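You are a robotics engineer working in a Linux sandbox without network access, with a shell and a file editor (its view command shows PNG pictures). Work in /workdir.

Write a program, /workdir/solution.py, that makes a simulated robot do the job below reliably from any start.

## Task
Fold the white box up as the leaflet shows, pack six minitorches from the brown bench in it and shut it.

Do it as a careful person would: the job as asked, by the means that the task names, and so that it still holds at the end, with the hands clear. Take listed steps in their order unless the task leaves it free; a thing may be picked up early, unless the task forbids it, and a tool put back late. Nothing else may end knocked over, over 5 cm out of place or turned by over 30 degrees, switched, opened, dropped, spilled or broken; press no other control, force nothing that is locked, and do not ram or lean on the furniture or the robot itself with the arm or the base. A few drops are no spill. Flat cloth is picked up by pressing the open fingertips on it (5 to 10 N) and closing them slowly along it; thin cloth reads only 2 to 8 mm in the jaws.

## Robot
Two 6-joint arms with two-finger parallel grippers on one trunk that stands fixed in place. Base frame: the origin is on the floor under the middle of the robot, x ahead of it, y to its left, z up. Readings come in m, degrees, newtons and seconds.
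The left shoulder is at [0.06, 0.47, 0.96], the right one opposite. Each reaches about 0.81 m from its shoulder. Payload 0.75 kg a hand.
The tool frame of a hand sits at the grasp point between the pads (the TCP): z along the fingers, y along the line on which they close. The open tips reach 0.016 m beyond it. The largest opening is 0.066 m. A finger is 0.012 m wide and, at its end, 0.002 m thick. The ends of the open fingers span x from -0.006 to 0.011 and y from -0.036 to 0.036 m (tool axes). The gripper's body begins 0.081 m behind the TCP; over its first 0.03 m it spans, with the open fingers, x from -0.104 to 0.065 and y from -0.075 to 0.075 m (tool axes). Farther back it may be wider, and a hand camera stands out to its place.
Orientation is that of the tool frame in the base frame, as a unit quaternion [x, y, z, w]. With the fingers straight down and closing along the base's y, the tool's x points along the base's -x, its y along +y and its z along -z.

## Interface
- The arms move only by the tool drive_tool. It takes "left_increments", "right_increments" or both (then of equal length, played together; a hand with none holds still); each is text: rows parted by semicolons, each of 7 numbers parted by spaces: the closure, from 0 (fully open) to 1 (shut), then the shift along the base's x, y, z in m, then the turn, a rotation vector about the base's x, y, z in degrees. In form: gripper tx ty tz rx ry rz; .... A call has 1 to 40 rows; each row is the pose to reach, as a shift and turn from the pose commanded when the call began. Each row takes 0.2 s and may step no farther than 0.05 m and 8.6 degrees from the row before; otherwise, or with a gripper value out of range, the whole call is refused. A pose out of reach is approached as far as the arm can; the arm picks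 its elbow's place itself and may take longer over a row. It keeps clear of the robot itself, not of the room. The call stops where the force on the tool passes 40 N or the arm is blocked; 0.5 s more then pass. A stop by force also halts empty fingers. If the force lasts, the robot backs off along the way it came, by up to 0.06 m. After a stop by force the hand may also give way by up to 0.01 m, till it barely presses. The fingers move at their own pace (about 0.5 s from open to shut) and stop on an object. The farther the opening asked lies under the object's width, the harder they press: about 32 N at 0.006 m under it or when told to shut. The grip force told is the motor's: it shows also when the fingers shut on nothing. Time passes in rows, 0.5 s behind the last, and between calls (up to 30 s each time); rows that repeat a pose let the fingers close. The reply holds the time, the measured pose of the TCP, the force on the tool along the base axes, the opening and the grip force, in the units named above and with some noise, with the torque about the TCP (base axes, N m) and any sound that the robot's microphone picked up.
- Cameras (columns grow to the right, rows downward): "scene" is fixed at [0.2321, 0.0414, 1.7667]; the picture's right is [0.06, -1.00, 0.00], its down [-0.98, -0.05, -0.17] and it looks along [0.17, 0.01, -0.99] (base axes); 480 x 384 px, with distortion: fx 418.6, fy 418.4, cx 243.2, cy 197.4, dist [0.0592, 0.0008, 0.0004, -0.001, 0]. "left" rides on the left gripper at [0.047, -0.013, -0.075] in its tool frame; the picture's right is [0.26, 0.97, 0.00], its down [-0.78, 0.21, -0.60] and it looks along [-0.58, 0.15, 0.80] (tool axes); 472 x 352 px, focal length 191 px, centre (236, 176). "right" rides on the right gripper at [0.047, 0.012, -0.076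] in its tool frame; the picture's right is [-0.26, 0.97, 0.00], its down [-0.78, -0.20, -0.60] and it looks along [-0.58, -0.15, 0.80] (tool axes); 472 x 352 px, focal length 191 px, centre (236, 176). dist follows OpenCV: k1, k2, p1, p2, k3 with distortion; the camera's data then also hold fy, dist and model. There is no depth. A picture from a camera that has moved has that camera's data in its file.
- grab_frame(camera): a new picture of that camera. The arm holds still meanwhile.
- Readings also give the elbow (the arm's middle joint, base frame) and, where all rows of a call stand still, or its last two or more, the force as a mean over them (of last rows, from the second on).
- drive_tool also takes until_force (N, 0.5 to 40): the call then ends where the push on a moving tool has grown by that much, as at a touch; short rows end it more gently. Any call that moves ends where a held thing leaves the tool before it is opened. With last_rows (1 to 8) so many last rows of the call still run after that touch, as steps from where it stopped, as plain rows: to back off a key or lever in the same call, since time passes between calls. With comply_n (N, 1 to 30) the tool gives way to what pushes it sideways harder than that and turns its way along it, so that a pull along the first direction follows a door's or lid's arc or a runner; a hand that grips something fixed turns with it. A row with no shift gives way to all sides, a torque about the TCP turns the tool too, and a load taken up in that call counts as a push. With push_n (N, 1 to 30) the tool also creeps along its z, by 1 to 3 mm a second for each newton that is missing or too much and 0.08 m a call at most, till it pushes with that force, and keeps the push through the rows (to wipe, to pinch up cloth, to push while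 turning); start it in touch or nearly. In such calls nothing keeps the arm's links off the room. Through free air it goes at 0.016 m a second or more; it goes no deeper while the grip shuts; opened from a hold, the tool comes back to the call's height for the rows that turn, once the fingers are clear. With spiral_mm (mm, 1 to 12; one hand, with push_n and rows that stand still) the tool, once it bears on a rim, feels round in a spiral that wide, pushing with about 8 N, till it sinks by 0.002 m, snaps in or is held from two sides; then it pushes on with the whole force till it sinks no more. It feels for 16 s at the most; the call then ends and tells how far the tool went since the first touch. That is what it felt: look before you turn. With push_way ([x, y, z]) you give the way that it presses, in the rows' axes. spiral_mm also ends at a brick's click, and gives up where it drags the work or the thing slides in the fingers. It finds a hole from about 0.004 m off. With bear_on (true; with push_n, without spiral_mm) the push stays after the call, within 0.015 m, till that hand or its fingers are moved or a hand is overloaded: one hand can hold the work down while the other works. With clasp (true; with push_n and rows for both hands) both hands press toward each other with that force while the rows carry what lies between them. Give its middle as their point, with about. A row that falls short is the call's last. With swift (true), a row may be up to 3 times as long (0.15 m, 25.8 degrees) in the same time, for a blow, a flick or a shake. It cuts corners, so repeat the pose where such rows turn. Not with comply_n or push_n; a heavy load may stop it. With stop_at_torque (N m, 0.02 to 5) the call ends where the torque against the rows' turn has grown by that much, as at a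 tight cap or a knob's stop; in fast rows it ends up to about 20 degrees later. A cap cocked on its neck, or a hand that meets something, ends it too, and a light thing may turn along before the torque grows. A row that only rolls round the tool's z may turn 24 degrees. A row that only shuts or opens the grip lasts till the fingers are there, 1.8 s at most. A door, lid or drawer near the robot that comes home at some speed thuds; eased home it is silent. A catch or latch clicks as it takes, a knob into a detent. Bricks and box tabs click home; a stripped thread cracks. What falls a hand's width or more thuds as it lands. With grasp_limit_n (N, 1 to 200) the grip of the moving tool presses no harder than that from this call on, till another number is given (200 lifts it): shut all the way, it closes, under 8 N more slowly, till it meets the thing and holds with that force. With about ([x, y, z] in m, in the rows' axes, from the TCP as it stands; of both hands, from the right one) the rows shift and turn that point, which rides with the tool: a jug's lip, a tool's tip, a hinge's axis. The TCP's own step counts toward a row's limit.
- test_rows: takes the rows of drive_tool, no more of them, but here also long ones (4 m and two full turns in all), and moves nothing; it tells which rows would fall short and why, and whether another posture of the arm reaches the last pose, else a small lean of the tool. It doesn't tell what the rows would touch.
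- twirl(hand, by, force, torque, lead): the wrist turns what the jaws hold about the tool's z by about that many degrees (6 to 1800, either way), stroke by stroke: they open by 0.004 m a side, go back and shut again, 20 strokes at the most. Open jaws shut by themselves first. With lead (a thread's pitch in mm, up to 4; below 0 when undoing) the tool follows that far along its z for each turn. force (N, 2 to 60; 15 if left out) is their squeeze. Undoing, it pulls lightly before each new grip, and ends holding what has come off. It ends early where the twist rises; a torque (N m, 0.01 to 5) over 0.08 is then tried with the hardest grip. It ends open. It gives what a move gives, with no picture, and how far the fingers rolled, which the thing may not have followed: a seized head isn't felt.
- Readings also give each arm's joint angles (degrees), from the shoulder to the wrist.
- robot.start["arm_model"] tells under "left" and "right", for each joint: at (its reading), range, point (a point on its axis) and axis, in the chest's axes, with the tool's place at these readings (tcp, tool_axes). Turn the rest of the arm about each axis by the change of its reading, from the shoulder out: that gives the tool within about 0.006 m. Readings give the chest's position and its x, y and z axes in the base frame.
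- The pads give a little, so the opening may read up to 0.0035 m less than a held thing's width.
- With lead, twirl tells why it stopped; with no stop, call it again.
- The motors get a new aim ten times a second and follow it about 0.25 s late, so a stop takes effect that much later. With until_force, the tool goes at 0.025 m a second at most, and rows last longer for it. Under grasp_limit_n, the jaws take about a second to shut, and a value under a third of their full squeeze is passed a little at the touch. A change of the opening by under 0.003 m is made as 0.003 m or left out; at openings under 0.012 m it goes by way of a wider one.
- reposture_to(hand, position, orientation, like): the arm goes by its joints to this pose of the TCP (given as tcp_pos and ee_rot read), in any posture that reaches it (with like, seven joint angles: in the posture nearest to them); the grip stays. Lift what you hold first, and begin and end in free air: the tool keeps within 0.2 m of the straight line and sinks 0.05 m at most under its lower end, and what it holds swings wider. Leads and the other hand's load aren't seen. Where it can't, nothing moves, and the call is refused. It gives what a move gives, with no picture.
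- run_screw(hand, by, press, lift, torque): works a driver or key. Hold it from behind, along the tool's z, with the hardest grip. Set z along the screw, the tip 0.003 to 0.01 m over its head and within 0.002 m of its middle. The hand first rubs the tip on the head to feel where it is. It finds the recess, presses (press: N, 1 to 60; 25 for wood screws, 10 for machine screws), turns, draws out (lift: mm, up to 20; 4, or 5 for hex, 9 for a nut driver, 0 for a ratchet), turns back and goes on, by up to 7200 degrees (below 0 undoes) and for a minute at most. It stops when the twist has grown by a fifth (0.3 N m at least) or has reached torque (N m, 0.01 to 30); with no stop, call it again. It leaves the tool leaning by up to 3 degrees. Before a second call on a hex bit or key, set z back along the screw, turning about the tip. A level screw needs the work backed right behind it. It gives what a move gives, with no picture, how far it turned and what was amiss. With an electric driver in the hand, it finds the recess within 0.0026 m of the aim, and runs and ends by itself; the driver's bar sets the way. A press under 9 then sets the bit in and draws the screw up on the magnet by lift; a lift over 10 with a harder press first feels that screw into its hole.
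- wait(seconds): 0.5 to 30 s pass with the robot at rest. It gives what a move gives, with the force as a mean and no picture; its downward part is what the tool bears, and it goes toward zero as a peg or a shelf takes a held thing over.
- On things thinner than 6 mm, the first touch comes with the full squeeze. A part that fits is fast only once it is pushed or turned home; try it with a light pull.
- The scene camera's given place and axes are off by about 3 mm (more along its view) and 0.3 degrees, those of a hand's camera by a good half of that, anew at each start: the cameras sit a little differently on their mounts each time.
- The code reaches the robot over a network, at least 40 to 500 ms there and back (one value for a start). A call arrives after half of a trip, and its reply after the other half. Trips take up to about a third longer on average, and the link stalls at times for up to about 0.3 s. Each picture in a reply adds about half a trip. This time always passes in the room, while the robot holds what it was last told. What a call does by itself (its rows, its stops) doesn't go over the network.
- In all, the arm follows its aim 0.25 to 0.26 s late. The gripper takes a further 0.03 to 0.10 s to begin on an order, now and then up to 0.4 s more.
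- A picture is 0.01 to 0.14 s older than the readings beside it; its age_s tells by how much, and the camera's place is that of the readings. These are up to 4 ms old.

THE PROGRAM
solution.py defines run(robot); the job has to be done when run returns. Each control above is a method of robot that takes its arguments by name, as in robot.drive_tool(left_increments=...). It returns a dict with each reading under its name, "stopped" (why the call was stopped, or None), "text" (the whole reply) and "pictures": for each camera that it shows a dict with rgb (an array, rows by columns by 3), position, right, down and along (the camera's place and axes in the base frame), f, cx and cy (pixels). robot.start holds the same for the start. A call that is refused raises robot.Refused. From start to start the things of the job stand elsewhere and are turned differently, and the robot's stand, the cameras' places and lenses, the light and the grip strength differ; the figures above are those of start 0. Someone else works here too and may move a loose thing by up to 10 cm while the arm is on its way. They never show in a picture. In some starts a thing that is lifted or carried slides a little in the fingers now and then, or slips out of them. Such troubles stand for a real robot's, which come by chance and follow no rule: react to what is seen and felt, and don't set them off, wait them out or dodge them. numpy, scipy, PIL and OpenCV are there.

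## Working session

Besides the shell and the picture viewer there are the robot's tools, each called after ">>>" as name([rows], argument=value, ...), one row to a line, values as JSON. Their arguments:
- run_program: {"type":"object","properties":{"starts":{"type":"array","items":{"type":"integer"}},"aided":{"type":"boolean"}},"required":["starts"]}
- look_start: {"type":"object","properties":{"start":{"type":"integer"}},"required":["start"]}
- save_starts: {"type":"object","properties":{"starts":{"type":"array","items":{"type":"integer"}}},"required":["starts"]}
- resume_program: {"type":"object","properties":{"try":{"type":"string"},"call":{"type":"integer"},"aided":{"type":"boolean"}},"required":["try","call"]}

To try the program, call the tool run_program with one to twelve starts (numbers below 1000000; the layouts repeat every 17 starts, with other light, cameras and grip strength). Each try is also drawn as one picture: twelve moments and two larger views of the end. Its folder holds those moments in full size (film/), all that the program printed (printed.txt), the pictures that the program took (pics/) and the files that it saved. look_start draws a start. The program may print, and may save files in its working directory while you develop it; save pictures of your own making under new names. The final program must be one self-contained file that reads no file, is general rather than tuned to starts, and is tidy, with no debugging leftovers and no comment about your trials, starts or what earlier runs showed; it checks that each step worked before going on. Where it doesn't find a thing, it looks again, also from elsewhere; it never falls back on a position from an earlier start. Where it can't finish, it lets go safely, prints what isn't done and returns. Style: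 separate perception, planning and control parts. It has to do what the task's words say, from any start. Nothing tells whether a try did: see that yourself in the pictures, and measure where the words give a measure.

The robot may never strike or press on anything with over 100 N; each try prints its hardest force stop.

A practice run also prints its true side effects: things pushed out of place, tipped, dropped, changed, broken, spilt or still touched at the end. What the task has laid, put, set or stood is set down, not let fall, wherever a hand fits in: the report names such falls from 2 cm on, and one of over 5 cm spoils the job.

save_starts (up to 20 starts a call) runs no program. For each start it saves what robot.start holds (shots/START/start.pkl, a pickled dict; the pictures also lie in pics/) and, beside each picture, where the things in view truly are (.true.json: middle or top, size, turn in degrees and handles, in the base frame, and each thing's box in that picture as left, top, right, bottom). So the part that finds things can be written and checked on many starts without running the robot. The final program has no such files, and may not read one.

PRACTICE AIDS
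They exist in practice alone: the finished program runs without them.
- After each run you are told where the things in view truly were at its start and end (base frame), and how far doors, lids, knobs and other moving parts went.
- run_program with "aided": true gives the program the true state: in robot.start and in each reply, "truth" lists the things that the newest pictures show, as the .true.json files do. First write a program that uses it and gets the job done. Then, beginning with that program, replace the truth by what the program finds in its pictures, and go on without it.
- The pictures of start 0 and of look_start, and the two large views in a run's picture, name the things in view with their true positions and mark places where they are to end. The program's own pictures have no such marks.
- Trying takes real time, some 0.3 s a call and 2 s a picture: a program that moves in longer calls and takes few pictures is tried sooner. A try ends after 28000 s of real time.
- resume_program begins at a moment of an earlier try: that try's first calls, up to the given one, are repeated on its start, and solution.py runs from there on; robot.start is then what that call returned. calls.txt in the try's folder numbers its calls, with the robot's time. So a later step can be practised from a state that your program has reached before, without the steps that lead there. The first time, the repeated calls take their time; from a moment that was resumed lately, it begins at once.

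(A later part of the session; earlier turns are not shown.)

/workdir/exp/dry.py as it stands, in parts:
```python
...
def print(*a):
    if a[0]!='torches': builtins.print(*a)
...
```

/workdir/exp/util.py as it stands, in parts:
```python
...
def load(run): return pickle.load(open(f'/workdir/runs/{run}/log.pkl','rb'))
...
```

```bash
cd /workdir && for s in 1 2 15; do echo "== $s"; sed -n '/STEP 7/,/STEP 8/p' runs/061_start$s/trace.txt | cut -c1-190 | head -42; done; ls runs/061_start2 runs/061_start2/film | head -50
```

```text
== 1
STEP 7 fold up the front wall and roll it 342s
  see#128 left ok 1.00 x1  d(-6 2 0) NS67 NFE76 NBE92/91 FS70/70 FFE77/78 FBE92/91
#129 350s side held l[104  37  17] e[3 2 3] g2.0/28 F-1 | 389 229 742 y0 t0 FFE78 NBE91 FS90 FBE91
#131 357s lifted l[81 37 88] e[-1  2 -1] g2.0/28 F-4 r[  19 -205   23] e[-3  0  1] g0.0/26 F5 | 377 229 781 y1 t19 NFE77 FFE78 FS92 FBE91
#134 365s raised l[101  35  16] e[3 2 2] g2.0/28 F19 r[  28 -154   58] e[-1  1  2] g0.0/26 F-8 | 343 119 741 y-1 t0 inner7 ridge8 NFE77 FFE86 front38 FS90 FBE91
#135 371s swept l[101  35  16] e[3 2 2] g2.0/28 F19 r[-13 -71  49] e[-8  1  4] g51.6/0 F12 | 342 120 741 y-1 t0 inner13 ridge71 NFE132 NS81 FFE115 front92 FS90 FBE91
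#137 382s dithered l[101  35  16] e[3 2 2] g2.0/28 F21 r[ -7 -70  53] e[-2  2  3] g48.9/0 F-4 | 343 119 741 y-1 t0 inner7 ridge82 NFE90 FFE89 front84 FS90 FBE91
#138 384s astride l[101  35  16] e[3 2 2] g2.0/28 F21 r[ -7 -70  29] e[-2  2  2] g43.2/0 F7 | 343 119 741 y-1 t0 inner33 ridge92 NFE89 NS90 FFE89 front87 FS90 FBE91
#140 390s pinched l[102  35  16] e[3 2 2] g2.0/28 F21 r[ -8 -83   7] e[-3  0  0] g9.0/28 F-7 | 343 119 742 y-1 t0 inner109 ridge71 NFE90 NS88 FFE90 front90 FS90 FBE91
   #142 SAYS ['heard: click, click']
#142 397s slid l[101  34  15] e[3 1 1] g2.0/28 F19 r[ -7 -86   4] e[-1 -2 -5] g9.0/12 F22 | 343 117 741 y0 t0 inner98 ridge83 NFE90 NS89 FFE90 front90 FS90 FBE91
  see#152 left ok 0.95 x1  d(-6 2 -0) front89 ridge90/90 inner90/89 NS88/89 NFE90/90 NBE92/90 FS90/90 FFE90 FBE92/91
MARK 8 152
STEP 8 raise the back wall and the lid 424s
== 2
STEP 7 fold up the front wall and roll it 351s
  see#127 left ok 1.00 x1  d(-6 2 1) NS66 NFE77 NBE91/92 FS66/66 FFE77/78 FBE94/93
#128 365s side held l[102  34  16] e[ 0 -1  2] g3.6/6 F-0 | 382 228 742 y-1 t0 NBE92 FFE78 FS83 FBE93
#130 372s lifted l[81 35 89] e[-1  0  0] g3.6/5 F-4 r[  22 -205   23] e[0 0 0] g0.0/16 F5 | 373 229 781 y-1 t19 NFE77 FFE78 FS85 FBE93
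#133 381s raised l[102  35   6] e[-2  4 -8] g2.3/21 F12 r[  33 -156   56] e[-1  1  0] g0.0/17 F-8 | 338 127 747 y-2 t3 NFE77 front27 ridge8 inner7 back4 FFE80 FS88 FBE93
#134 388s swept l[98 36  2] e[ -6   5 -12] g2.6/21 F9 r[-12 -71  51] e[-7  1  5] g51.2/0 F12 | 333 133 741 y-5 t0 NFE129 front92 ridge67 inner11 FFE114 FS88 FBE93
#136 399s dithered l[98 36  2] e[ -6   5 -12] g2.3/22 F8 r[-10 -69  52] e[-4  3  1] g48.8/0 F-3 | 333 133 741 y-4 t0 NFE98 front90 ridge75 inner6 FFE90 FS89 FBE93
#137 401s astride l[98 36  2] e[ -6   5 -12] g2.6/22 F9 r[ -8 -68  33] e[-3  4  6] g43.2/1 F10 | 333 133 741 y-4 t0 NFE92 front90 ridge98 inner24 FFE90 FS90 FBE93
#139 407s pinched l[94 31  2] e[ -9   0 -12] g2.0/21 F8 r[ -6 -79  13] e[0 5 6] g19.8/20 F0 | 330 122 742 y-1 t0 NFE90 front89 ridge88 inner76 FFE90 FS89 FBE93
A mishap (fold up the front wall and roll it): the right hand does not hold the rolled wall.
  see#144 left ok 0.98 x21 [0.98, 0.97, 0.98, 0.98] d(-5 1 0) front47 ridge89/54 inner90/38 NS67/67 NFE77/79 NBE92/91 FS67/68 FFE77 FBE94/93
  see#146 left ok 1.00 x1  d(-5 2 0) front46/51 ridge89/54 inner90/38 NS67 NFE77 NBE92 FS68/68 FFE77/78 FBE94/93
#147 433s side held l[103  35  15] e[1 0 1] g2.3/16 F-0 | 333 122 742 y-1 t0 front50 ridge54 inner38 FFE86 FS88 FBE93
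#150 446s swept l[102  35  14] e[1 0 1] g2.3/16 F20 r[-18 -60  63] e[-13  12  18] g51.8/0 F16 | 333 122 741 y-1 t0 NFE115 NS71 front74 ridge62 inner31 FFE88 FS90 FBE93
#152 458s dithered l[102  35  14] e[1 0 0] g2.3/16 F20 r[-18 -63  60] e[-13   8  10] g51.5/0 F3 | 333 122 741 y-1 t0 NFE117 NS76 front69 ridge70 inner31 FFE88 FS90 FBE93
#153 460s astride l[103  35  14] e[1 0 0] g2.3/16 F18 r[-17 -52  56] e[-12  19  29] g42.6/0 F24 | 333 122 741 y-1 t0 NFE145 NS91 front85 ridge74 inner26 FFE89 FS90 FBE93
#155 471s dithered l[103  35  14] e[1 0 0] g2.3/16 F18 r[-16 -65  58] e[-11   7   8] g50.2/1 F2 | 333 122 741 y-1 t0 NFE120 NS82 front66 ridge74 inner34 FFE88 FS90 FBE93
#156 473s astride l[103  35  13] e[ 1  0 -1] g2.3/15 F17 r[-15 -56  55] e[-10  15  28] g43.9/1 F25 | 333 122 741 y-1 t0 NFE138 NS92 front78 ridge79 inner27 FFE89 FS90 FBE93
#158 484s dithered l[103  35  13] e[ 1  0 -1] g2.3/16 F19 r[-14 -68  56] e[-8  4  6] g49.8/0 F-0 | 333 122 741 y-1 t0 NFE112 NS88 front61 ridge78 inner38 FFE88 FS90 FBE93
#159 487s astride l[103  35  13] e[ 1  0 -1] g2.3/16 F18 r[-12 -62  54] e[-7 10 27] g43.9/2 F26 | 333 122 741 y-1 t0 NFE122 NS92 front70 ridge81 inner33 FFE89 FS90 FBE93
#161 498s dithered l[103  35  13] e[ 1  0 -1] g2.3/16 F18 r[-12 -69  55] e[-7  3  5] g49.8/0 F-1 | 333 122 741 y-1 t0 NFE102 NS88 front59 ridge77 inner39 FFE88 FS90 FBE93
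#162 500s astride l[103  35  13] e[ 1  0 -1] g2.3/16 F19 r[-11 -63  54] e[-6  9 27] g44.6/2 F26 | 333 122 741 y-1 t0 NFE112 NS91 front68 ridge77 inner38 FFE98 FS90 FBE93
A mishap (fold up the front wall and roll it): the inner wall is jammed on an ear.
  see#167 left ok 0.99 x23 [0.97, 0.98, 0.98, 0.99] d(-4 1 0) front45 ridge89/54 inner90/39 NS67/66 NFE77/82 NBE94/91 FS68/67 FFE77 FBE94/93
  see#169 left ok 0.98 x0  d(-4 2 0) front45/49 ridge89/54 inner90/39 NS66 NFE77 NBE94/91 FS67/67 FFE77/78 FBE94/93
#170 526s side held l[102  -1  16] e[ 1 -1  2] g2.3/15 F-0 | 326 121 742 y-1 t0 front48 ridge54 inner39 NBE91 FFE86 FS89 FBE93
  see#174 left ok 0.93 x2  d(-4 -0 0) front43 ridge89/54 inner90/39 NS66/66 NFE77/82 NBE94/91 FS67/66 FFE77 FBE94/93
  see#176 left ok 0.98 x2  d(-4 0 0) front43/48 ridge89/54 inner90/39 NS66 NFE77 NBE95 FS67/66 FFE77/78 FBE93/93
#177 543s side held l[103  34  15] e[ 2 -1  1] g2.3/13 F-0 | 336 118 741 y-1 t0 front48 ridge54 inner39 FFE86 FS89 FBE93
#180 557s swept l[102  34  13] e[ 1 -1  0] g2.3/13 F16 r[-18 -59  63] e[-13  13  17] g51.2/0 F17 | 336 118 741 y-1 t0 NFE120 NS72 front73 ridge65 inner32 FFE88 FS90 FBE93
#182 568s dithered l[103  34  13] e[ 1 -1 -1] g2.3/13 F17 r[-18 -65  59] e[-13   7   9] g51.5/1 F3 | 336 118 741 y-1 t0 NFE117 NS75 front64 ridge71 inner34 FFE88 FS90 FBE93
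#183 570s astride l[103  34  13] e[ 1 -1 -1] g2.3/12 F16 r[-16 -54  56] e[-11  18  29] g42.6/0 F23 | 336 118 741 y-1 t0 NFE144 NS90 front80 ridge76 inner28 FFE89 FS90 FBE93
#185 581s dithered l[103  35  12] e[ 1  0 -2] g2.3/13 F15 r[-15 -68  57] e[-10   4   6] g50.2/1 F1 | 336 119 741 y-1 t0 NFE118 NS83 front59 ridge76 inner37 FFE88 FS90 FBE93
#186 584s astride l[103  35  12] e[ 1  0 -2] g2.3/13 F15 r[-13 -57  55] e[-8 15 28] g43.2/0 F24 | 336 119 741 y-1 t0 NFE138 NS92 front74 ridge80 inner30 FFE89 FS90 FBE93
#188 595s dithered l[103  35  11] e[ 1  0 -2] g2.3/13 F16 r[-13 -68  56] e[-8  4  5] g50.8/1 F0 | 336 119 741 y-1 t0 NFE114 NS86 front56 ridge78 inner39 FFE88 FS90 FBE93
#189 597s astride l[103  35  11] e[ 1  0 -3] g2.3/13 F14 r[-11 -63  54] e[-6  9 26] g44.9/4 F28 | 336 119 741 y-1 t0 NFE124 NS90 front64 ridge78 inner38 FFE94 FS90 FBE93
#191 609s dithered l[102  35  11] e[ 1  0 -3] g2.3/13 F15 r[-11 -69  56] e[-6  3  6] g49.8/0 F-0 | 336 119 741 y-1 t0 NFE95 NS86 front56 ridge74 inner40 FFE88 FS90 FBE93
#192 611s astride l[103  35  11] e[ 1  0 -3] g2.3/13 F14 r[-10 -64  54] e[-5  8 27] g44.9/3 F29 | 337 119 741 y0 t0 NFE106 NS90 front63 ridge76 inner41 FFE90 FS90 FBE93
A mishap (fold up the front wall and roll it): the inner wall is jammed on an ear.
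  see#197 left ok 0.96 x25 [0.92, 0.9, 0.94, 0.96] d(-3 -1 0) front43 ridge89 inner90/39 NS66/66 NFE77/83 NBE94/91 FS67/66 FFE77 FBE93/93
  see#199 left ok 0.98 x3  d(-4 -0 0) front43/46 ridge89/55 inner90/39 NS66 NFE77 NBE95 FS67/66 FFE77/78 FBE93/93
#200 636s side held l[102  34  15] e[ 1 -1  1] g2.0/18 F0 | 328 119 741 y-1 t0 front46 ridge55 inner39 FFE86 FS89 FBE93
== 15
STEP 7 fold up the front wall and roll it 400s
  see#139 left ok 1.00 x3  d(-0 1 -0) NS67 NFE78 NBE91/92 FS67/67 FFE78/78 FBE93/92
#140 414s side held l[103  36  16] e[1 1 2] g2.9/6 F0 | 380 232 742 y0 t0 NBE92 FBE92 FS87 FFE78
#142 422s lifted l[81 37 90] e[0 2 1] g2.7/7 F-4 r[  22 -205   23] e[0 0 1] g0.0/18 F5 | 371 231 782 y1 t20 NFE78 FBE92 FS88 FFE78
#145 430s raised l[102  35   8] e[ 1  3 -6] g3.2/8 F11 r[  28 -153   57] e[-2  2  1] g0.0/18 F-8 | 334 124 745 y-2 t2 inner7 NFE78 ridge8 front32 back2 FBE92 FS89 FFE84
#146 437s swept l[96 36  3] e[ -4   3 -10] g3.8/9 F9 r[-13 -68  52] e[-8  4  6] g51.4/0 F11 | 326 135 741 y-8 t0 inner12 NFE127 ridge66 front91 FBE92 FS87 FFE111
#148 448s dithered l[96 36  3] e[ -4   3 -11] g3.8/9 F9 r[-11 -68  53] e[-6  4  3] g48.7/0 F-3 | 326 135 741 y-8 t0 inner6 NFE96 ridge75 front89 FBE92 FS88 FFE90
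#149 451s astride l[96 36  3] e[ -4   3 -11] g3.8/9 F9 r[ -9 -66  34] e[-3  6  7] g43.7/0 F8 | 326 135 741 y-8 t0 inner27 NFE91 ridge98 front90 FBE92 FS90 FFE90
#151 456s pinched l[91 30  3] e[-10  -2 -11] g2.5/6 F9 r[ -4 -80  13] e[1 3 6] g20.8/20 F-1 | 324 118 741 y-2 t0 inner73 NFE90 ridge89 front89 FBE92 FS89 FFE90
A mishap (fold up the front wall and roll it): the right hand does not hold the rolled wall.
  see#156 left ok 0.99 x21 [0.96, 0.96, 0.98, 0.99] d(2 0 0) front48 ridge89/55 inner90/37 NS67/67 NFE78/78 NBE93/91 FS68/68 FFE78 FBE92/92
  see#158 left ok 1.00 x1  d(2 1 -0) front47/51 ridge89/55 inner90/37 NS67 NFE78 NBE93 FS68/68 FFE78/78 FBE92/92
#159 483s side held l[104  35  17] e[2 0 3] g2.1/18 F0 | 327 117 742 y-1 t0 inner37 ridge54 front50 FBE92 FS89 FFE86
#162 496s swept l[104  35  17] e[2 0 3] g2.1/18 F21 r[-19 -57  64] e[-14  15  18] g51.2/0 F18 | 327 117 741 y-1 t0 NS73 inner26 NFE123 ridge63 front82 FBE92 FS90 FFE89
#164 508s dithered l[104  35  16] e[2 0 3] g2.1/18 F19 r[-19 -62  62] e[-14  10  11] g51.0/0 F2 | 327 117 741 y-1 t0 NS76 inner28 NFE122 ridge69 front76 FBE92 FS90 FFE89
#165 510s astride l[104  35  16] e[2 0 3] g2.1/18 F18 r[-18 -52  57] e[-13  20  30] g42.4/0 F24 | 327 117 741 y-1 t0 NS92 inner22 NFE149 ridge73 front90 FBE92 FS90 FFE90
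#167 521s dithered l[104  35  16] e[2 0 2] g2.1/17 F20 r[-18 -67  60] e[-13   5   9] g50.4/0 F2 | 327 117 741 y-1 t0 NS80 inner30 NFE120 ridge74 front70 FBE92 FS90 FFE88
#168 524s astride l[104  35  16] e[3 0 2] g2.1/17 F18 r[-16 -56  57] e[-11  15  30] g42.8/1 F26 | 327 117 741 y-1 t0 NS92 inner22 NFE142 ridge79 front84 FBE92 FS90 FFE89
#170 535s dithered l[104  35  16] e[3 0 2] g2.1/18 F19 r[-15 -65  60] e[-10   7   9] g50.2/0 F1 | 327 117 741 y-1 t0 NS83 inner33 NFE118 ridge73 front70 FBE92 FS90 FFE88
#171 538s astride l[104  35  16] e[3 0 2] g2.1/17 F18 r[-14 -57  57] e[-9 14 30] g43.3/1 F26 | 327 117 741 y-1 t0 NS92 inner26 NFE135 ridge79 front81 FBE92 FS90 FFE89
#173 549s dithered l[104  35  16] e[3 0 2] g2.1/18 F19 r[-11 -65  58] e[-6  6  8] g49.8/0 F1 | 327 117 741 y-1 t0 NS89 inner36 NFE104 ridge77 front66 FBE92 FS90 FFE88
#174 551s astride l[104  35  16] e[3 0 2] g2.1/17 F18 r[-10 -62  55] e[-5 10 28] g44.3/3 F28 | 327 117 741 y-1 t0 NS92 inner35 NFE111 ridge79 front71 FBE92 FS90 FFE89
A mishap (fold up the front wall and roll it): the inner wall is jammed on an ear.
  see#179 left ok 0.99 x19 [0.97, 0.98, 0.97, 0.99] d(1 0 0) front48 ridge89/55 inner90/37 NS67/67 NFE78/83 NBE94/91 FS68/68 FFE78 FBE92/92
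  see#181 left ok 0.98 x1  d(1 0 0) front48/51 ridge89/55 inner90/37 NS67 NFE78/83 NBE94 FS68/68 FFE78/78 FBE92/92
#182 577s side held l[103   1  16] e[1 1 2] g2.1/15 F1 | 319 117 742 y-1 t0 inner37 NFE83 ridge55 front50 FBE92 FS89 FFE86
  see#186 left ok 0.99 x2  d(1 1 0) front46 ridge89/55 inner90/37 NS67/67 NFE78/83 NBE95/91 FS68/68 FFE78 FBE93/92
  see#188 left ok 0.97 x0  d(2 1 0) front46/50 ridge89/55 inner90/37 NS67 NFE78 NBE95 FS68/68 FFE78/78 FBE93/92
#189 595s side held l[104  35  17] e[2 0 3] g2.1/19 F-0 | 329 118 741 y-1 t0 inner37 ridge55 front49 FBE92 FS89 FFE86
#192 609s swept l[104  35  17] e[2 0 3] g2.1/18 F20 r[-19 -59  64] e[-14  13  18] g51.2/0 F18 | 329 118 741 y-1 t0 NS72 inner27 NFE121 ridge65 front77 FBE92 FS90 FFE89
#194 620s dithered l[104  35  17] e[2 0 3] g2.1/19 F20 r[-18 -63  61] e[-13   9  11] g51.0/0 F2 | 329 117 741 y-1 t0 NS75 inner29 NFE120 ridge70 front71 FBE92 FS90 FFE88
#195 623s astride l[104  35  17] e[2 0 3] g2.1/19 F19 r[-16 -51  57] e[-11  20  30] g42.4/0 F24 | 329 117 741 y-1 t0 NS92 inner23 NFE150 ridge75 front88 FBE92 FS90 FFE90
#197 634s dithered l[104  35  17] e[2 0 3] g2.1/19 F20 r[-16 -65  59] e[-11   7   9] g50.0/0 F1 | 329 117 741 y-1 t0 NS82 inner32 NFE124 ridge74 front69 FBE92 FS90 FFE88
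#198 636s astride l[104  35  16] e[2 0 3] g2.1/18 F19 r[-14 -56  57] e[-9 16 30] g43.3/1 F26 | 329 117 741 y-1 t0 NS92 inner25 NFE142 ridge79 front81 FBE92 FS90 FFE89
#200 648s dithered l[104  35  16] e[2 0 3] g2.1/19 F19 r[-14 -67  58] e[-9  5  8] g50.2/0 F1 | 329 117 741 y-1 t0 NS84 inner34 NFE119 ridge76 front64 FBE92 FS90 FFE88
#201 650s astride l[104  35  16] e[3 0 2] g2.1/19 F19 r[-12 -59  56] e[-7 13 29] g44.1/2 F25 | 329 117 741 y-1 t0 NS92 inner26 NFE136 ridge83 front76 FBE92 FS90 FFE89
#203 662s dithered l[104  35  16] e[2 0 2] g2.1/19 F20 r[-11 -67  58] e[-6  4  7] g50.0/1 F0 | 329 118 741 y-1 t0 NS86 inner36 NFE111 ridge77 front62 FBE92 FS90 FFE88
#204 664s astride l[104  35  16] e[3 0 2] g2.1/18 F20 r[-10 -62  55] e[-5 10 28] g44.3/3 F27 | 329 118 741 y-1 t0 NS92 inner32 NFE122 ridge81 front70 FBE92 FS90 FFE89
A mishap (fold up the front wall and roll it): the inner wall is jammed on an ear.
  see#209 left ok 0.98 x22 [0.96, 0.97, 0.96, 0.98] d(0 1 -0) front46 ridge89/55 inner90/37 NS67/67 NFE78/86 NBE96/91 FS68/68 FFE78 FBE93/92
  see#211 left ok 0.99 x2  d(1 1 -0) front45/50 ridge89/55 inner90/37 NS67 NFE78/86 NBE96 FS68/68 FFE78/78 FBE93/92
#212 691s side held l[102   2  16] e[0 2 2] g2.1/19 F0 | 320 117 742 y-1 t0 inner37 NFE86 ridge55 front49 FBE92 FS89 FFE86
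runs/061_start2:
calls.txt
film
film.png
log.pkl
mark_0.pkl
mark_1.pkl
mark_2.pkl
mark_3.pkl
mark_4.pkl
mark_5.pkl
mark_6.pkl
mark_7.pkl
pics
printed.txt
solution.py
trace.txt

runs/061_start2/film:
00_0s.png
01_24s.png
02_49s.png
03_90s.png
04_121s.png
05_162s.png
06_214s.png
07_273s.png
08_347s.png
09_471s.png
10_593s.png
11_719s.png
```

```bash
cd /workdir && grep -H -E "side held|took|front held|closed" runs/061_start*/trace.txt | sed -E 's/runs\/061_//; s/\/trace.txt//' | sed -E 's/\| .*//' | awk '{printf "%s ", $1; for(i=3;i<=NF;i++) if ($i ~ /^(side|took|near|far|front|back|closed|g[0-9])/) printf "%s ", $i; print ""}' | head -90; python3 - <<'E'
import pickle
L=pickle.load(open('runs/061_start15/log.pkl','rb'))
n=0
for l in L:
    if l[0] in('note','start'): continue
    n+=1
    if n in(140,141,142,159):
        k=l[1]; print(n,l[0],{a:b for a,b in k.items() if 'incre' not in a},[r.split()[0][:4] for r in k.get('left_increments','').split(';') if r]); print(l[2]['left_finger_gap'],l[2]['left_grasp_force'],l[2]['time_s'])
E
```

```text
start1:#32 closed g2.3/19 
start1:#66 closed g2.0/21 
start1:#78 took far back g2.0/20 g0.0/26 
start1:#91 took far front g2.1/20 g0.0/26 
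start1:#103 took near back g2.0/20 g0.0/26 
start1:#116 took near front g2.1/21 g0.0/26 
start1:#129 side g2.0/28 
start1:#155 front g8.3/33 
start1:#168 front g8.3/33 
start1:#173 took far g1.8/33 g8.3/33 
start1:#185 front g8.3/33 
start1:#190 took near g1.8/33 g8.3/33 
start1:#202 front g8.3/33 
start1:#207 took g1.8/33 g8.3/33 
start12:#36 closed g2.2/33 
start12:#72 closed g2.2/21 
start12:#91 took far back g2.2/21 g0.0/24 
start12:#104 took far front g2.2/21 g0.0/26 
start12:#116 took near back g2.2/20 g0.0/26 
start12:#129 took near front g2.2/21 g0.0/26 
start12:#142 side g1.8/26 
start12:#168 front g8.3/33 
start12:#181 front g8.3/33 
start12:#185 took far g1.8/34 g8.3/33 
start12:#197 front g8.3/33 
start12:#203 took near g1.8/33 g8.3/34 
start12:#215 front g8.3/33 
start12:#221 took g1.8/33 g8.3/33 
start13:#42 closed g2.2/18 
start13:#79 closed g2.2/18 
start13:#93 took far back g2.2/18 g0.0/23 
start13:#106 took far front g2.2/18 g0.0/23 
start13:#118 took near back g2.2/18 g0.0/23 
start13:#131 took near front g2.2/17 g0.0/23 
start13:#144 side g1.9/29 
start13:#171 front g8.3/29 
start13:#184 front g8.3/29 
start13:#188 took far g1.9/28 g8.3/29 
start13:#200 front g8.3/28 
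start13:#205 took near g1.9/29 g8.3/29 
start13:#217 front g8.3/30 
start13:#223 took g1.9/29 g8.3/29 
start13:#412 side g1.9/29 
start13:#431 side g1.9/29 
start15:#42 closed g2.1/23 
start15:#77 closed g2.1/22 
start15:#89 took far back g2.1/23 g0.0/18 
start15:#102 took far front g2.1/21 g0.0/18 
start15:#114 took near back g2.1/19 g0.0/18 
start15:#127 took near front g2.1/23 g0.0/18 
start15:#140 side g2.9/6 
start15:#159 side g2.1/18 
start15:#182 side g2.1/15 
start15:#189 side g2.1/19 
start15:#212 side g2.1/19 
start15:#219 side g2.1/16 
start2:#36 closed g2.3/21 
start2:#65 closed g3.6/5 
start2:#77 took far back g2.3/17 g0.0/17 
start2:#90 took far front g2.3/18 g0.0/16 
start2:#102 took near back g2.3/16 g0.0/17 
start2:#115 took near front g2.0/21 g0.0/16 
start2:#128 side g3.6/6 
start2:#147 side g2.3/16 
start2:#170 side g2.3/15 
start2:#177 side g2.3/13 
start2:#200 side g2.0/18 
start5:#39 closed g3.8/4 
start5:#74 closed g2.2/21 
start5:#86 took far back g2.0/22 g0.0/16 
start5:#99 took far front g2.2/21 g0.0/16 
start5:#111 took near back g2.2/17 g0.0/17 
start5:#124 took near front g2.2/17 g0.0/16 
start5:#137 side g2.2/16 
start5:#156 side g2.2/17 
start5:#181 side g2.2/16 
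start5:#204 side g2.2/15 
140 drive_tool {'grasp_limit_n': 30} ['0.17', '0.17', '0.17', '0.17', '0.32', '0.47', '0.63', '0.78', '0.89', '1.00', '1.00', '1.00']
0.0029 6.3 414.3
141 drive_tool {} []
0.0027 7.0 419.4
142 drive_tool {} ['1.00', '1.00', '1.00', '1.00', '1.00', '1.00', '1.00']
0.0027 7.0 421.7
159 drive_tool {'grasp_limit_n': 30} ['0.17', '0.17', '0.17', '0.17', '0.33', '0.48', '0.63', '0.78', '0.89', '1.00', '1.00', '1.00']
0.0021 17.6 482.7
```

View /workdir/runs/061_start1/film.png

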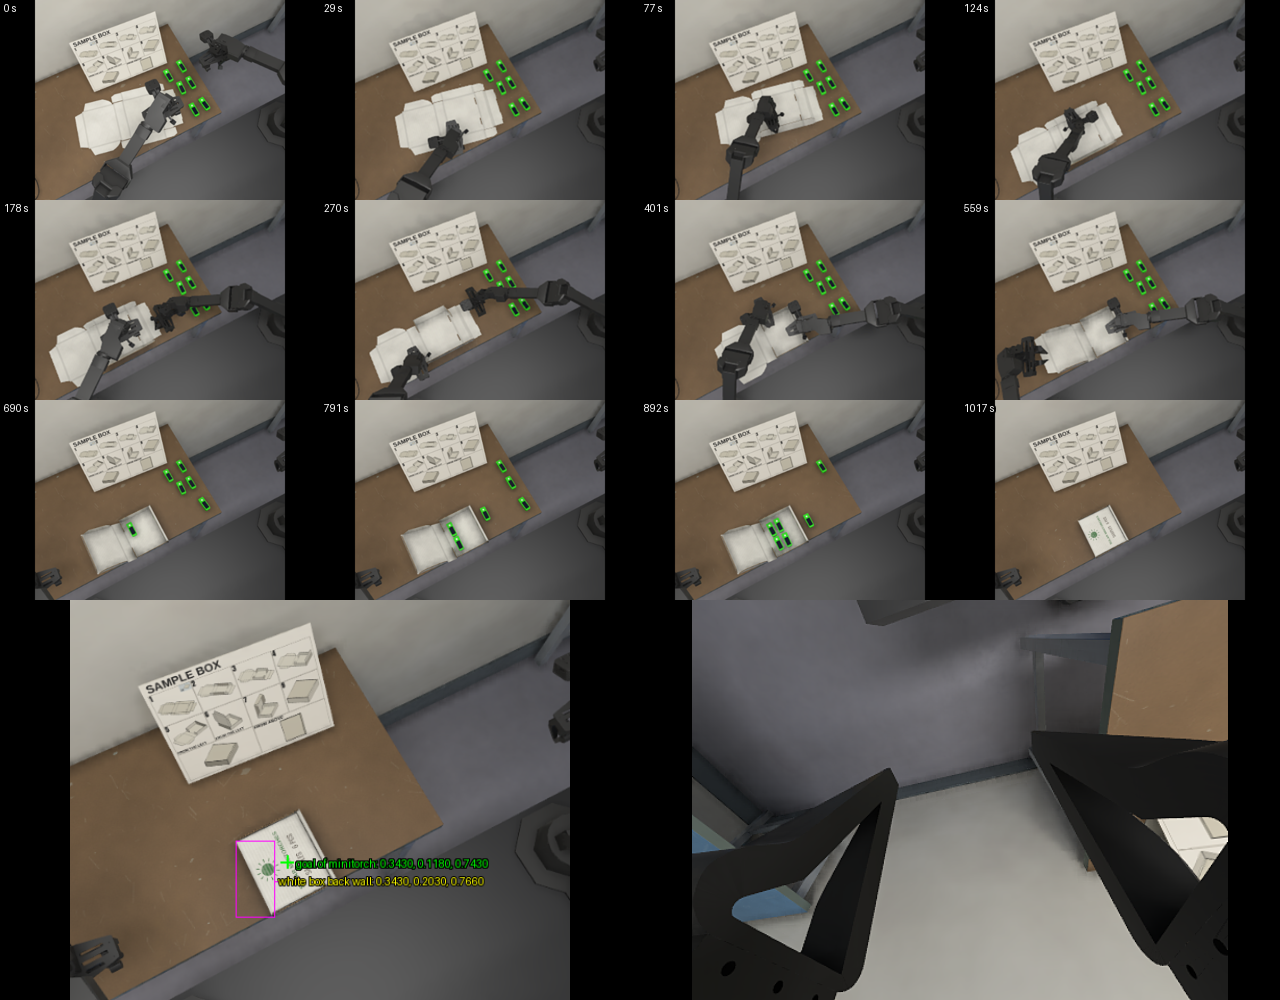

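```bash
cd /workdir && for s in 5 12 13; do echo "== $s"; sed -n '/STEP 7/,/STEP 8/p' runs/061_start$s/trace.txt | cut -c1-190 | head -12; done;  sed -n '/STEP 13/,$p' runs/061_start13/trace.txt | cut -c1-200 | head -30; for s in 1 12; do sed -n '/STEP 13/,$p' runs/061_start$s/trace.txt | cut -c1-200 | head -14; done
```

```text
== 5
STEP 7 fold up the front wall and roll it 378s
  see#136 left ok 0.99 x1  d(-1 1 0) NS66 NFE78 NBE89/92 FS73/73 FFE77/78 FBE93/92
#137 387s side held l[102  35  16] e[1 0 2] g2.2/16 F1 | 388 230 742 y0 t0 NBE92 FFE78 FS90 FBE92
#139 394s lifted l[80 34 88] e[-1 -1 -1] g2.2/15 F-4 r[  21 -205   23] e[0 0 0] g0.0/16 F6 | 380 229 776 y0 t23 NFE77 FFE78 FS88 FBE92
#142 403s raised l[102  35  14] e[4 1 0] g2.3/16 F17 r[  27 -153   57] e[0 1 1] g0.0/16 F-10 | 340 122 742 y-2 t0 NFE77 inner7 ridge8 front36 FFE87 FS91 FBE92
#143 409s swept l[101  35  14] e[3 1 0] g2.3/16 F16 r[-14 -70  50] e[-9  2  5] g50.9/0 F11 | 339 123 741 y-2 t0 NFE132 inner12 ridge70 front92 FFE114 FS90 FBE92
#145 420s dithered l[101  35  14] e[3 1 0] g2.3/15 F16 r[-10 -69  52] e[-5  3  2] g48.8/0 F-2 | 339 123 742 y-2 t0 NFE90 inner6 ridge80 front86 FFE89 FS91 FBE92
#146 422s astride l[101  35  14] e[3 1 0] g2.3/16 F17 r[ -9 -70  29] e[-4  2  1] g43.6/0 F6 | 339 123 741 y-2 t0 NFE90 inner29 ridge97 front88 NS90 FFE90 FS91 FBE92
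#148 427s pinched l[99 33 14] e[2 0 0] g2.2/15 F18 r[ -7 -79  10] e[-2  4  3] g19.4/19 F-1 | 338 119 744 y-1 t1 NFE90 inner82 ridge83 front89 NS89 FFE90 FS91 FBE92
A mishap (fold up the front wall and roll it): the right hand does not hold the rolled wall.
  see#153 left ok 0.93 x10 [0.92, 0.92, 0.93, 0.93] d(-1 1 -0) front52 ridge53/55 inner50/41 NS67/68 NFE78/80 NBE91/92 FS73/73 FFE77 FBE93/92
  see#155 left ok 0.98 x1  d(-1 1 -0) front51/51 ridge53/55 inner50/41 NS68 NFE78 NBE91 FS73/73 FFE77/78 FBE93/92
== 12
STEP 7 fold up the front wall and roll it 358s
  see#141 left ok 1.00 x1  d(-4 2 0) NS66 NFE76 NBE91/91 FS67/67 FFE77/77 FBE92/92
#142 366s side held l[103  35  15] e[1 0 2] g1.8/26 F-1 | 387 229 742 y0 t0 FFE77 FS90 NBE91 FBE92
#144 373s lifted l[81 35 88] e[-1  0  0] g1.8/27 F-3 r[  20 -205   23] e[-2  0  1] g0.0/26 F5 | 376 229 783 y0 t19 NFE77 FFE77 FS92 FBE92
#147 381s raised l[101  35  14] e[3 2 0] g2.2/26 F16 r[  28 -155   57] e[-1  0  1] g0.0/26 F-8 | 340 121 741 y-1 t0 front34 ridge9 NFE77 inner8 FFE85 FS90 FBE91
#148 387s swept l[101  35  14] e[3 2 0] g2.2/26 F17 r[-12 -72  50] e[-7  0  4] g50.8/0 F11 | 340 122 741 y-2 t0 front92 ridge69 NFE131 inner13 FFE114 FS90 FBE91
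#150 397s dithered l[101  35  14] e[2 2 0] g2.2/27 F17 r[ -9 -72  50] e[-4  0  0] g49.0/0 F-4 | 340 121 741 y-2 t0 front86 ridge82 NFE89 inner7 FFE89 FS90 FBE91
#151 399s astride l[101  35  14] e[2 2 0] g2.2/27 F16 r[ -6 -70  30] e[-1  2  3] g43.2/0 F7 | 340 121 741 y-2 t0 front87 ridge91 NFE89 inner32 NS90 FFE89 FS90 FBE91
#153 404s pinched l[100  35  14] e[1 2 0] g1.8/26 F17 r[ -7 -82  10] e[-2  2  3] g11.9/28 F1 | 339 120 742 y-1 t0 front90 ridge70 NFE90 inner104 NS88 FFE90 FS90 FBE91
   #155 SAYS ['heard: click, click']
#155 411s slid l[99 34 14] e[1 1 0] g1.8/26 F16 r[ -6 -87   4] e[-1 -3 -5] g9.0/13 F22 | 338 118 741 y0 t0 front90 ridge81 NFE90 inner100 NS89 FFE90 FS90 FBE91
  see#165 left ok 0.95 x1  d(-3 3 -0) front88 ridge90/89 inner90/90 NS88/89 NFE90/90 NBE91/90 FS90/90 FFE90 FBE92/91
== 13
STEP 7 fold up the front wall and roll it 378s
  see#143 left ok 1.00 x2  d(-0 2 0) NS67 NFE77 NBE91/92 FS69/69 FFE77/78 FBE93/92
#144 387s side held l[102  35  16] e[1 0 2] g1.9/29 F-0 | 382 229 742 y0 t0 FFE78 NBE92 FS90 FBE92
#146 394s lifted l[81 35 89] e[0 0 0] g1.9/29 F-3 r[  19 -204   23] e[-2  1  1] g0.0/22 F4 | 372 229 782 y1 t19 NFE78 FFE78 FS92 FBE92
#149 402s raised l[102  35  16] e[1 0 2] g1.9/29 F20 r[  29 -151   56] e[-3  2  0] g0.0/22 F-9 | 335 118 742 y-1 t0 NFE78 inner7 ridge8 front37 FFE86 FS90 FBE92
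#150 409s swept l[101  35  16] e[1 0 2] g1.9/29 F20 r[-14 -70  50] e[-9  2  5] g51.8/0 F11 | 334 119 741 y-1 t0 NFE132 inner13 ridge69 front92 NS79 FFE112 FS90 FBE92
#152 420s dithered l[101  35  16] e[0 0 2] g1.9/30 F20 r[-10 -70  52] e[-4  2  1] g48.6/0 F-4 | 334 119 741 y-1 t0 NFE90 inner7 ridge82 front86 NS88 FFE89 FS90 FBE92
#153 422s astride l[101  35  16] e[0 0 2] g1.9/29 F20 r[ -8 -70  27] e[-3  2  0] g43.2/1 F5 | 334 119 741 y-1 t0 NFE90 inner30 ridge96 front88 NS90 FFE90 FS90 FBE92
   #154 SAYS ['stopped in row 6 (right hand): the held thing left the tool; the commanded pose is now the measured one']
#156 428s pinched l[102  35  16] e[ 1 -1  2] g1.9/28 F20 r[ -6 -81   9] e[-1  2  1] g13.8/26 F-1 | 335 118 743 y-1 t1 NFE90 inner101 ridge72 front89 NS88 FFE90 FS91 FBE92
   #158 SAYS ['heard: click, click']
#158 435s slid l[102  34  15] e[ 1 -1  2] g1.9/29 F19 r[ -5 -85   5] e[ 1 -1 -4] g9.3/14 F20 | 335 117 741 y0 t0 NFE90 inner98 ridge82 front90 NS89 FFE90 FS90 FBE92
STEP 13 shut the box 1009s
  see#384 right ok 0.61 x2  d(1 3 -0) back30 lid4/2 flap70/69 NBE91 NW91/89 FBE91 FW90/89
#385 1024s horn l[  1 267 125] e[1 1 0] g0.0/21 F1 r[ -2 -83  36] e[-2 -1 -2] g19.8/1 F5 | 335 116 741 y0 t0 inner92 ridge87 front89 NS89 FS90 flap69 FW89
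#386 1032s up l[ 2 73 68] e[ 2 -2  4] g65.9/1 F7 r[ -2 -82  33] e[-2 -2 -5] g19.5/0 F3 | 336 114 741 y0 t0 inner92 ridge87 front89 NBE92 lid40 back91 FBE92 FW89
#388 1036s behind l[ 2 70 60] e[2 3 0] g65.9/1 F4 r[  -1 -148  137] e[-1 -1  1] g63.7/0 F-5 | 336 114 741 y0 t0 ridge87 NBE92 NW89 lid49 flap69 back91 FBE92 FW89
#389 1040s low l[ 0 68 59] e[ 0  1 -2] g65.9/0 F3 r[ -1 -79  86] e[-1  1  4] g63.7/0 F3 | 336 114 741 y0 t0 inner92 ridge87 front89 NBE92 lid70 flap69 back91 FBE92
#390 1043s pushed l[ 0 68 59] e[ 0  1 -2] g65.9/1 F3 r[ -2 -59  83] e[-2  2  4] g25.0/1 F-3 | 334 121 741 y0 t0 inner92 ridge87 front89 NBE89 lid79 flap89 back86 FBE89
#391 1044s in l[ 0 68 59] e[ 0  1 -2] g65.9/1 F3 r[ -1 -60  78] e[-1  4  9] g22.7/3 F8 | 334 121 741 y0 t0 inner92 ridge87 front89 NBE89 lid80 flap90 back86 FBE89
#392 1050s pressed l[ 0 68 59] e[ 0  1 -2] g65.9/0 F3 r[  0 -70  76] e[ 0 18 30] g52.8/4 F24 | 334 121 741 y0 t0 inner89 ridge90 front89 NBE89 lid80 flap88 back86 FBE89
  see#397 left ok 0.79 x9 [0.79, 0.64, 0.79, 0.38, 0.56, 0.41] d(-2 1 0) back44/47 lid48/45 flap72/69 NBE91/89 NW92/89 FBE91/89 FW90/89
Not yet done: shut the box.
  see#400 right ok 0.65 x3  d(-1 1 0) back45 lid47/45 flap72/69 NBE91 NW91 FBE91 FW90/89
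#401 1080s horn l[  0 267 125] e[0 0 0] g0.0/23 F3 r[ -1 -83  36] e[-1 -2 -2] g20.8/1 F6 | 333 112 741 y0 t0 inner88 ridge91 front89 NS89 NBE89 FS90 lid45 FBE89
   #402 SAYS ['stopped in row 29 (left hand): the force on the tool passed its limit at 42 N (the readings are from after the']
A mishap (shut the box): a move was cut short (stopped in row 29 (left hand): the force on the tool passed its limit at 42 N (the readings are from after the stop); the commanded pose is now the measu
  see#409 left ok 0.88 x1 [0.88, 0.71, 0.32, 0.31, 0.71, 0.88] d(-1 2 1) back53/52 lid47/48 flap72/69 NBE91/92 NW92/89 FBE91/92 FW90/89
  see#411 left ok 0.88 x1  d(-1 2 0) back52 lid47/48 flap72 NBE91 NW92 FBE91/92 FW91/89
#412 1113s side held l[102 -34  17] e[0 1 3] g1.9/29 F3 | 341 103 741 y-1 t0 inner88 ridge91 front89 FFE90 FS89 back52 FBE92 FW89
  see#416 left ok 0.88 x1  d(0 3 0) back52/51 lid48/48 flap72/69 NBE91/92 NW91/89 FBE91/92 FW91/89
  see#419 right ok 0.72 x1  d(0 3 0) back52/51 lid47/48 flap72 NBE91 NW90 FBE92 FW91/89
#420 1137s horn l[  0 266 124] e[0 0 0] g0.0/23 F2 r[ -2 -83  36] e[-2 -1 -2] g19.8/1 F4 | 335 113 741 y0 t0 inner88 ridge91 front89 NS90 NBE92 FS89 lid48 FBE92
   #421 SAYS ['stopped in row 29 (left hand): the force on the tool passed its limit at 47 N (the readings are from after the']
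A mishap (shut the box): a move was cut short (stopped in row 29 (left hand): the force on the tool passed its limit at 47 N (the readings are from after the stop); the commanded pose is now the measu
  see#428 left ok 0.89 x2 [0.89, 0.63, 0.23, 0.24, 0.54, 0.89] d(1 3 0) back53/52 lid47/48 flap72/69 NBE91/92 NW90/89 FBE92/92 FW91/88
  see#430 left ok 0.85 x0  d(1 3 0) back53 lid47/48 flap72 NBE91 NW90 FBE92/92 FW91/88
#431 1169s side held l[101 -35  16] e[0 0 2] g1.9/29 F2 | 345 104 741 y-1 t0 inner89 ridge90 front89 FFE90 FS89 back52 FBE92 FW88
  see#435 left ok 0.87 x1  d(0 2 1) back52/51 lid47/48 flap72/69 NBE91/92 NW90/89 FBE92/92 FW91/88
  see#438 right ok 0.69 x0  d(0 2 1) back52/51 lid47/48 flap72 NBE91 NW89 FBE92 FW91/88
#439 1193s horn l[  0 267 125] e[-1  1  0] g0.0/23 F3 r[ -2 -82  36] e[-2 -1 -3] g19.8/1 F5 | 335 114 741 y0 t0 inner89 ridge90 front89 NS89 NBE92 FS89 lid48 FBE92
   #440 SAYS ['stopped in row 29 (left hand): the force on the tool passed its limit at 42 N (the readings are from after the']
STEP 13 shut the box 957s
  see#371 right ok 0.73 x1  d(-5 3 -0) back32 lid3/1 flap71/69 NBE90 NW89/89 FBE89 FW90/89
#372 972s horn l[  1 268 124] e[ 1  1 -1] g0.0/25 F4 r[ -3 -84  35] e[-3 -3 -3] g20.2/2 F6 | 341 115 741 y0 t0 inner92 ridge87 NS89 front89 flap69 FS90 FW89
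#373 980s up l[ 1 75 66] e[1 0 2] g66.0/0 F6 r[ -1 -84  32] e[-1 -5 -7] g20.0/1 F5 | 344 111 741 y0 t0 inner93 ridge86 front89 NBE90 back90 lid40 FBE90 FW89
#375 984s behind l[ 1 69 60] e[1 2 0] g66.0/0 F5 r[   0 -148  139] e[ 0 -1  3] g63.8/0 F-4 | 345 107 741 y1 t0 ridge86 NBE90 back90 NW89 flap69 lid47 FBE90 FW89
#376 988s low l[ 0 68 59] e[ 0  0 -1] g66.0/0 F3 r[  1 -80  85] e[1 0 3] g63.8/0 F2 | 345 107 741 y1 t0 inner93 ridge86 front89 NBE90 back90 flap69 lid70 FBE90
#377 991s pushed l[ 0 68 59] e[ 0  0 -2] g66.0/0 F4 r[ -1 -59  84] e[-1  2  5] g24.4/0 F-4 | 343 116 741 y0 t0 inner93 ridge86 front89 NBE89 back86 flap99 lid78 FBE89
#378 992s in l[ 0 68 59] e[ 0  0 -2] g66.0/0 F3 r[  0 -63  70] e[0 0 2] g23.1/1 F3 | 343 117 741 y0 t0 inner93 ridge86 front89 NBE89 back86 flap91 lid83 FBE89
#379 998s pressed l[ 0 68 59] e[ 0  0 -2] g66.0/0 F2 r[ -2 -93  39] e[-2 -4 -6] g51.7/1 F5 | 343 116 741 y0 t0 inner93 ridge86 front89 NBE92 back90 flap88 lid92 FBE90
  see#384 left ok 1.00 x1 [0.31, 1.0, 0.68, 0.3, 0.51, 0.68] d(-9 4 0) back91/90 lid92/92 flap71 NBE90/92 NW89/89 FBE89/90 FW90/89
MARK end 384
The end
STEP 13 shut the box 972s
  see#391 right ok 0.75 x3  d(-3 3 -0) back31 flap72/69 NBE93 NW91/88 FBE90 FW90/89
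#392 987s horn l[  2 268 125] e[2 1 0] g0.0/26 F3 r[ -1 -84  35] e[-1 -3 -3] g20.5/1 F5 | 340 115 741 y0 t0 front89 ridge86 inner93 NS89 FS89 flap69 FW89
#393 995s up l[ 2 74 67] e[ 2 -1  3] g65.9/1 F6 r[  1 -84  31] e[ 1 -6 -7] g19.4/10 F5 | 349 110 741 y-2 t0 front89 ridge86 inner93 back78 NW87 NBE91 lid59 FBE92
#395 998s behind l[ 0 69 60] e[0 1 0] g65.9/0 F5 r[  -1 -147  137] e[-1 -1  1] g63.7/0 F-4 | 349 110 741 y-2 t0 ridge86 back85 NW87 flap70 NBE91 lid59 FBE92 FW88
#396 1003s low l[ 0 68 60] e[ 0  0 -1] g65.5/0 F3 r[  1 -81  84] e[ 1 -1  2] g63.7/0 F2 | 349 110 741 y-2 t0 front89 ridge86 inner93 back90 flap70 NBE91 lid71 FBE92
#397 1005s pushed l[ 0 68 59] e[ 0  0 -1] g65.9/0 F3 r[ -2 -60  83] e[-2  1  4] g24.8/0 F-4 | 348 115 741 y-2 t0 front89 ridge86 inner93 back86 flap99 NBE89 lid78 FBE89
#398 1007s in l[ 0 68 59] e[ 0  0 -1] g65.5/0 F3 r[ -1 -64  69] e[-1  0  1] g22.3/2 F5 | 348 116 741 y-2 t0 front89 ridge86 inner93 back86 flap94 NBE89 lid83 FBE89
#399 1012s pressed l[ 0 68 59] e[ 0  0 -1] g65.5/0 F3 r[ -3 -92  39] e[-3 -4 -7] g52.2/1 F5 | 348 115 741 y-2 t0 front89 ridge86 inner93 back90 flap88 NBE92 lid92 FBE92
  see#404 left ok 1.00 x3 [0.43, 1.0, 0.62, 0.34, 0.53, 0.62] d(-6 3 -0) back90/90 lid92/92 flap72/88 NBE93/92 NW91/88 FBE90/92 FW90
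MARK end 404
The end
```

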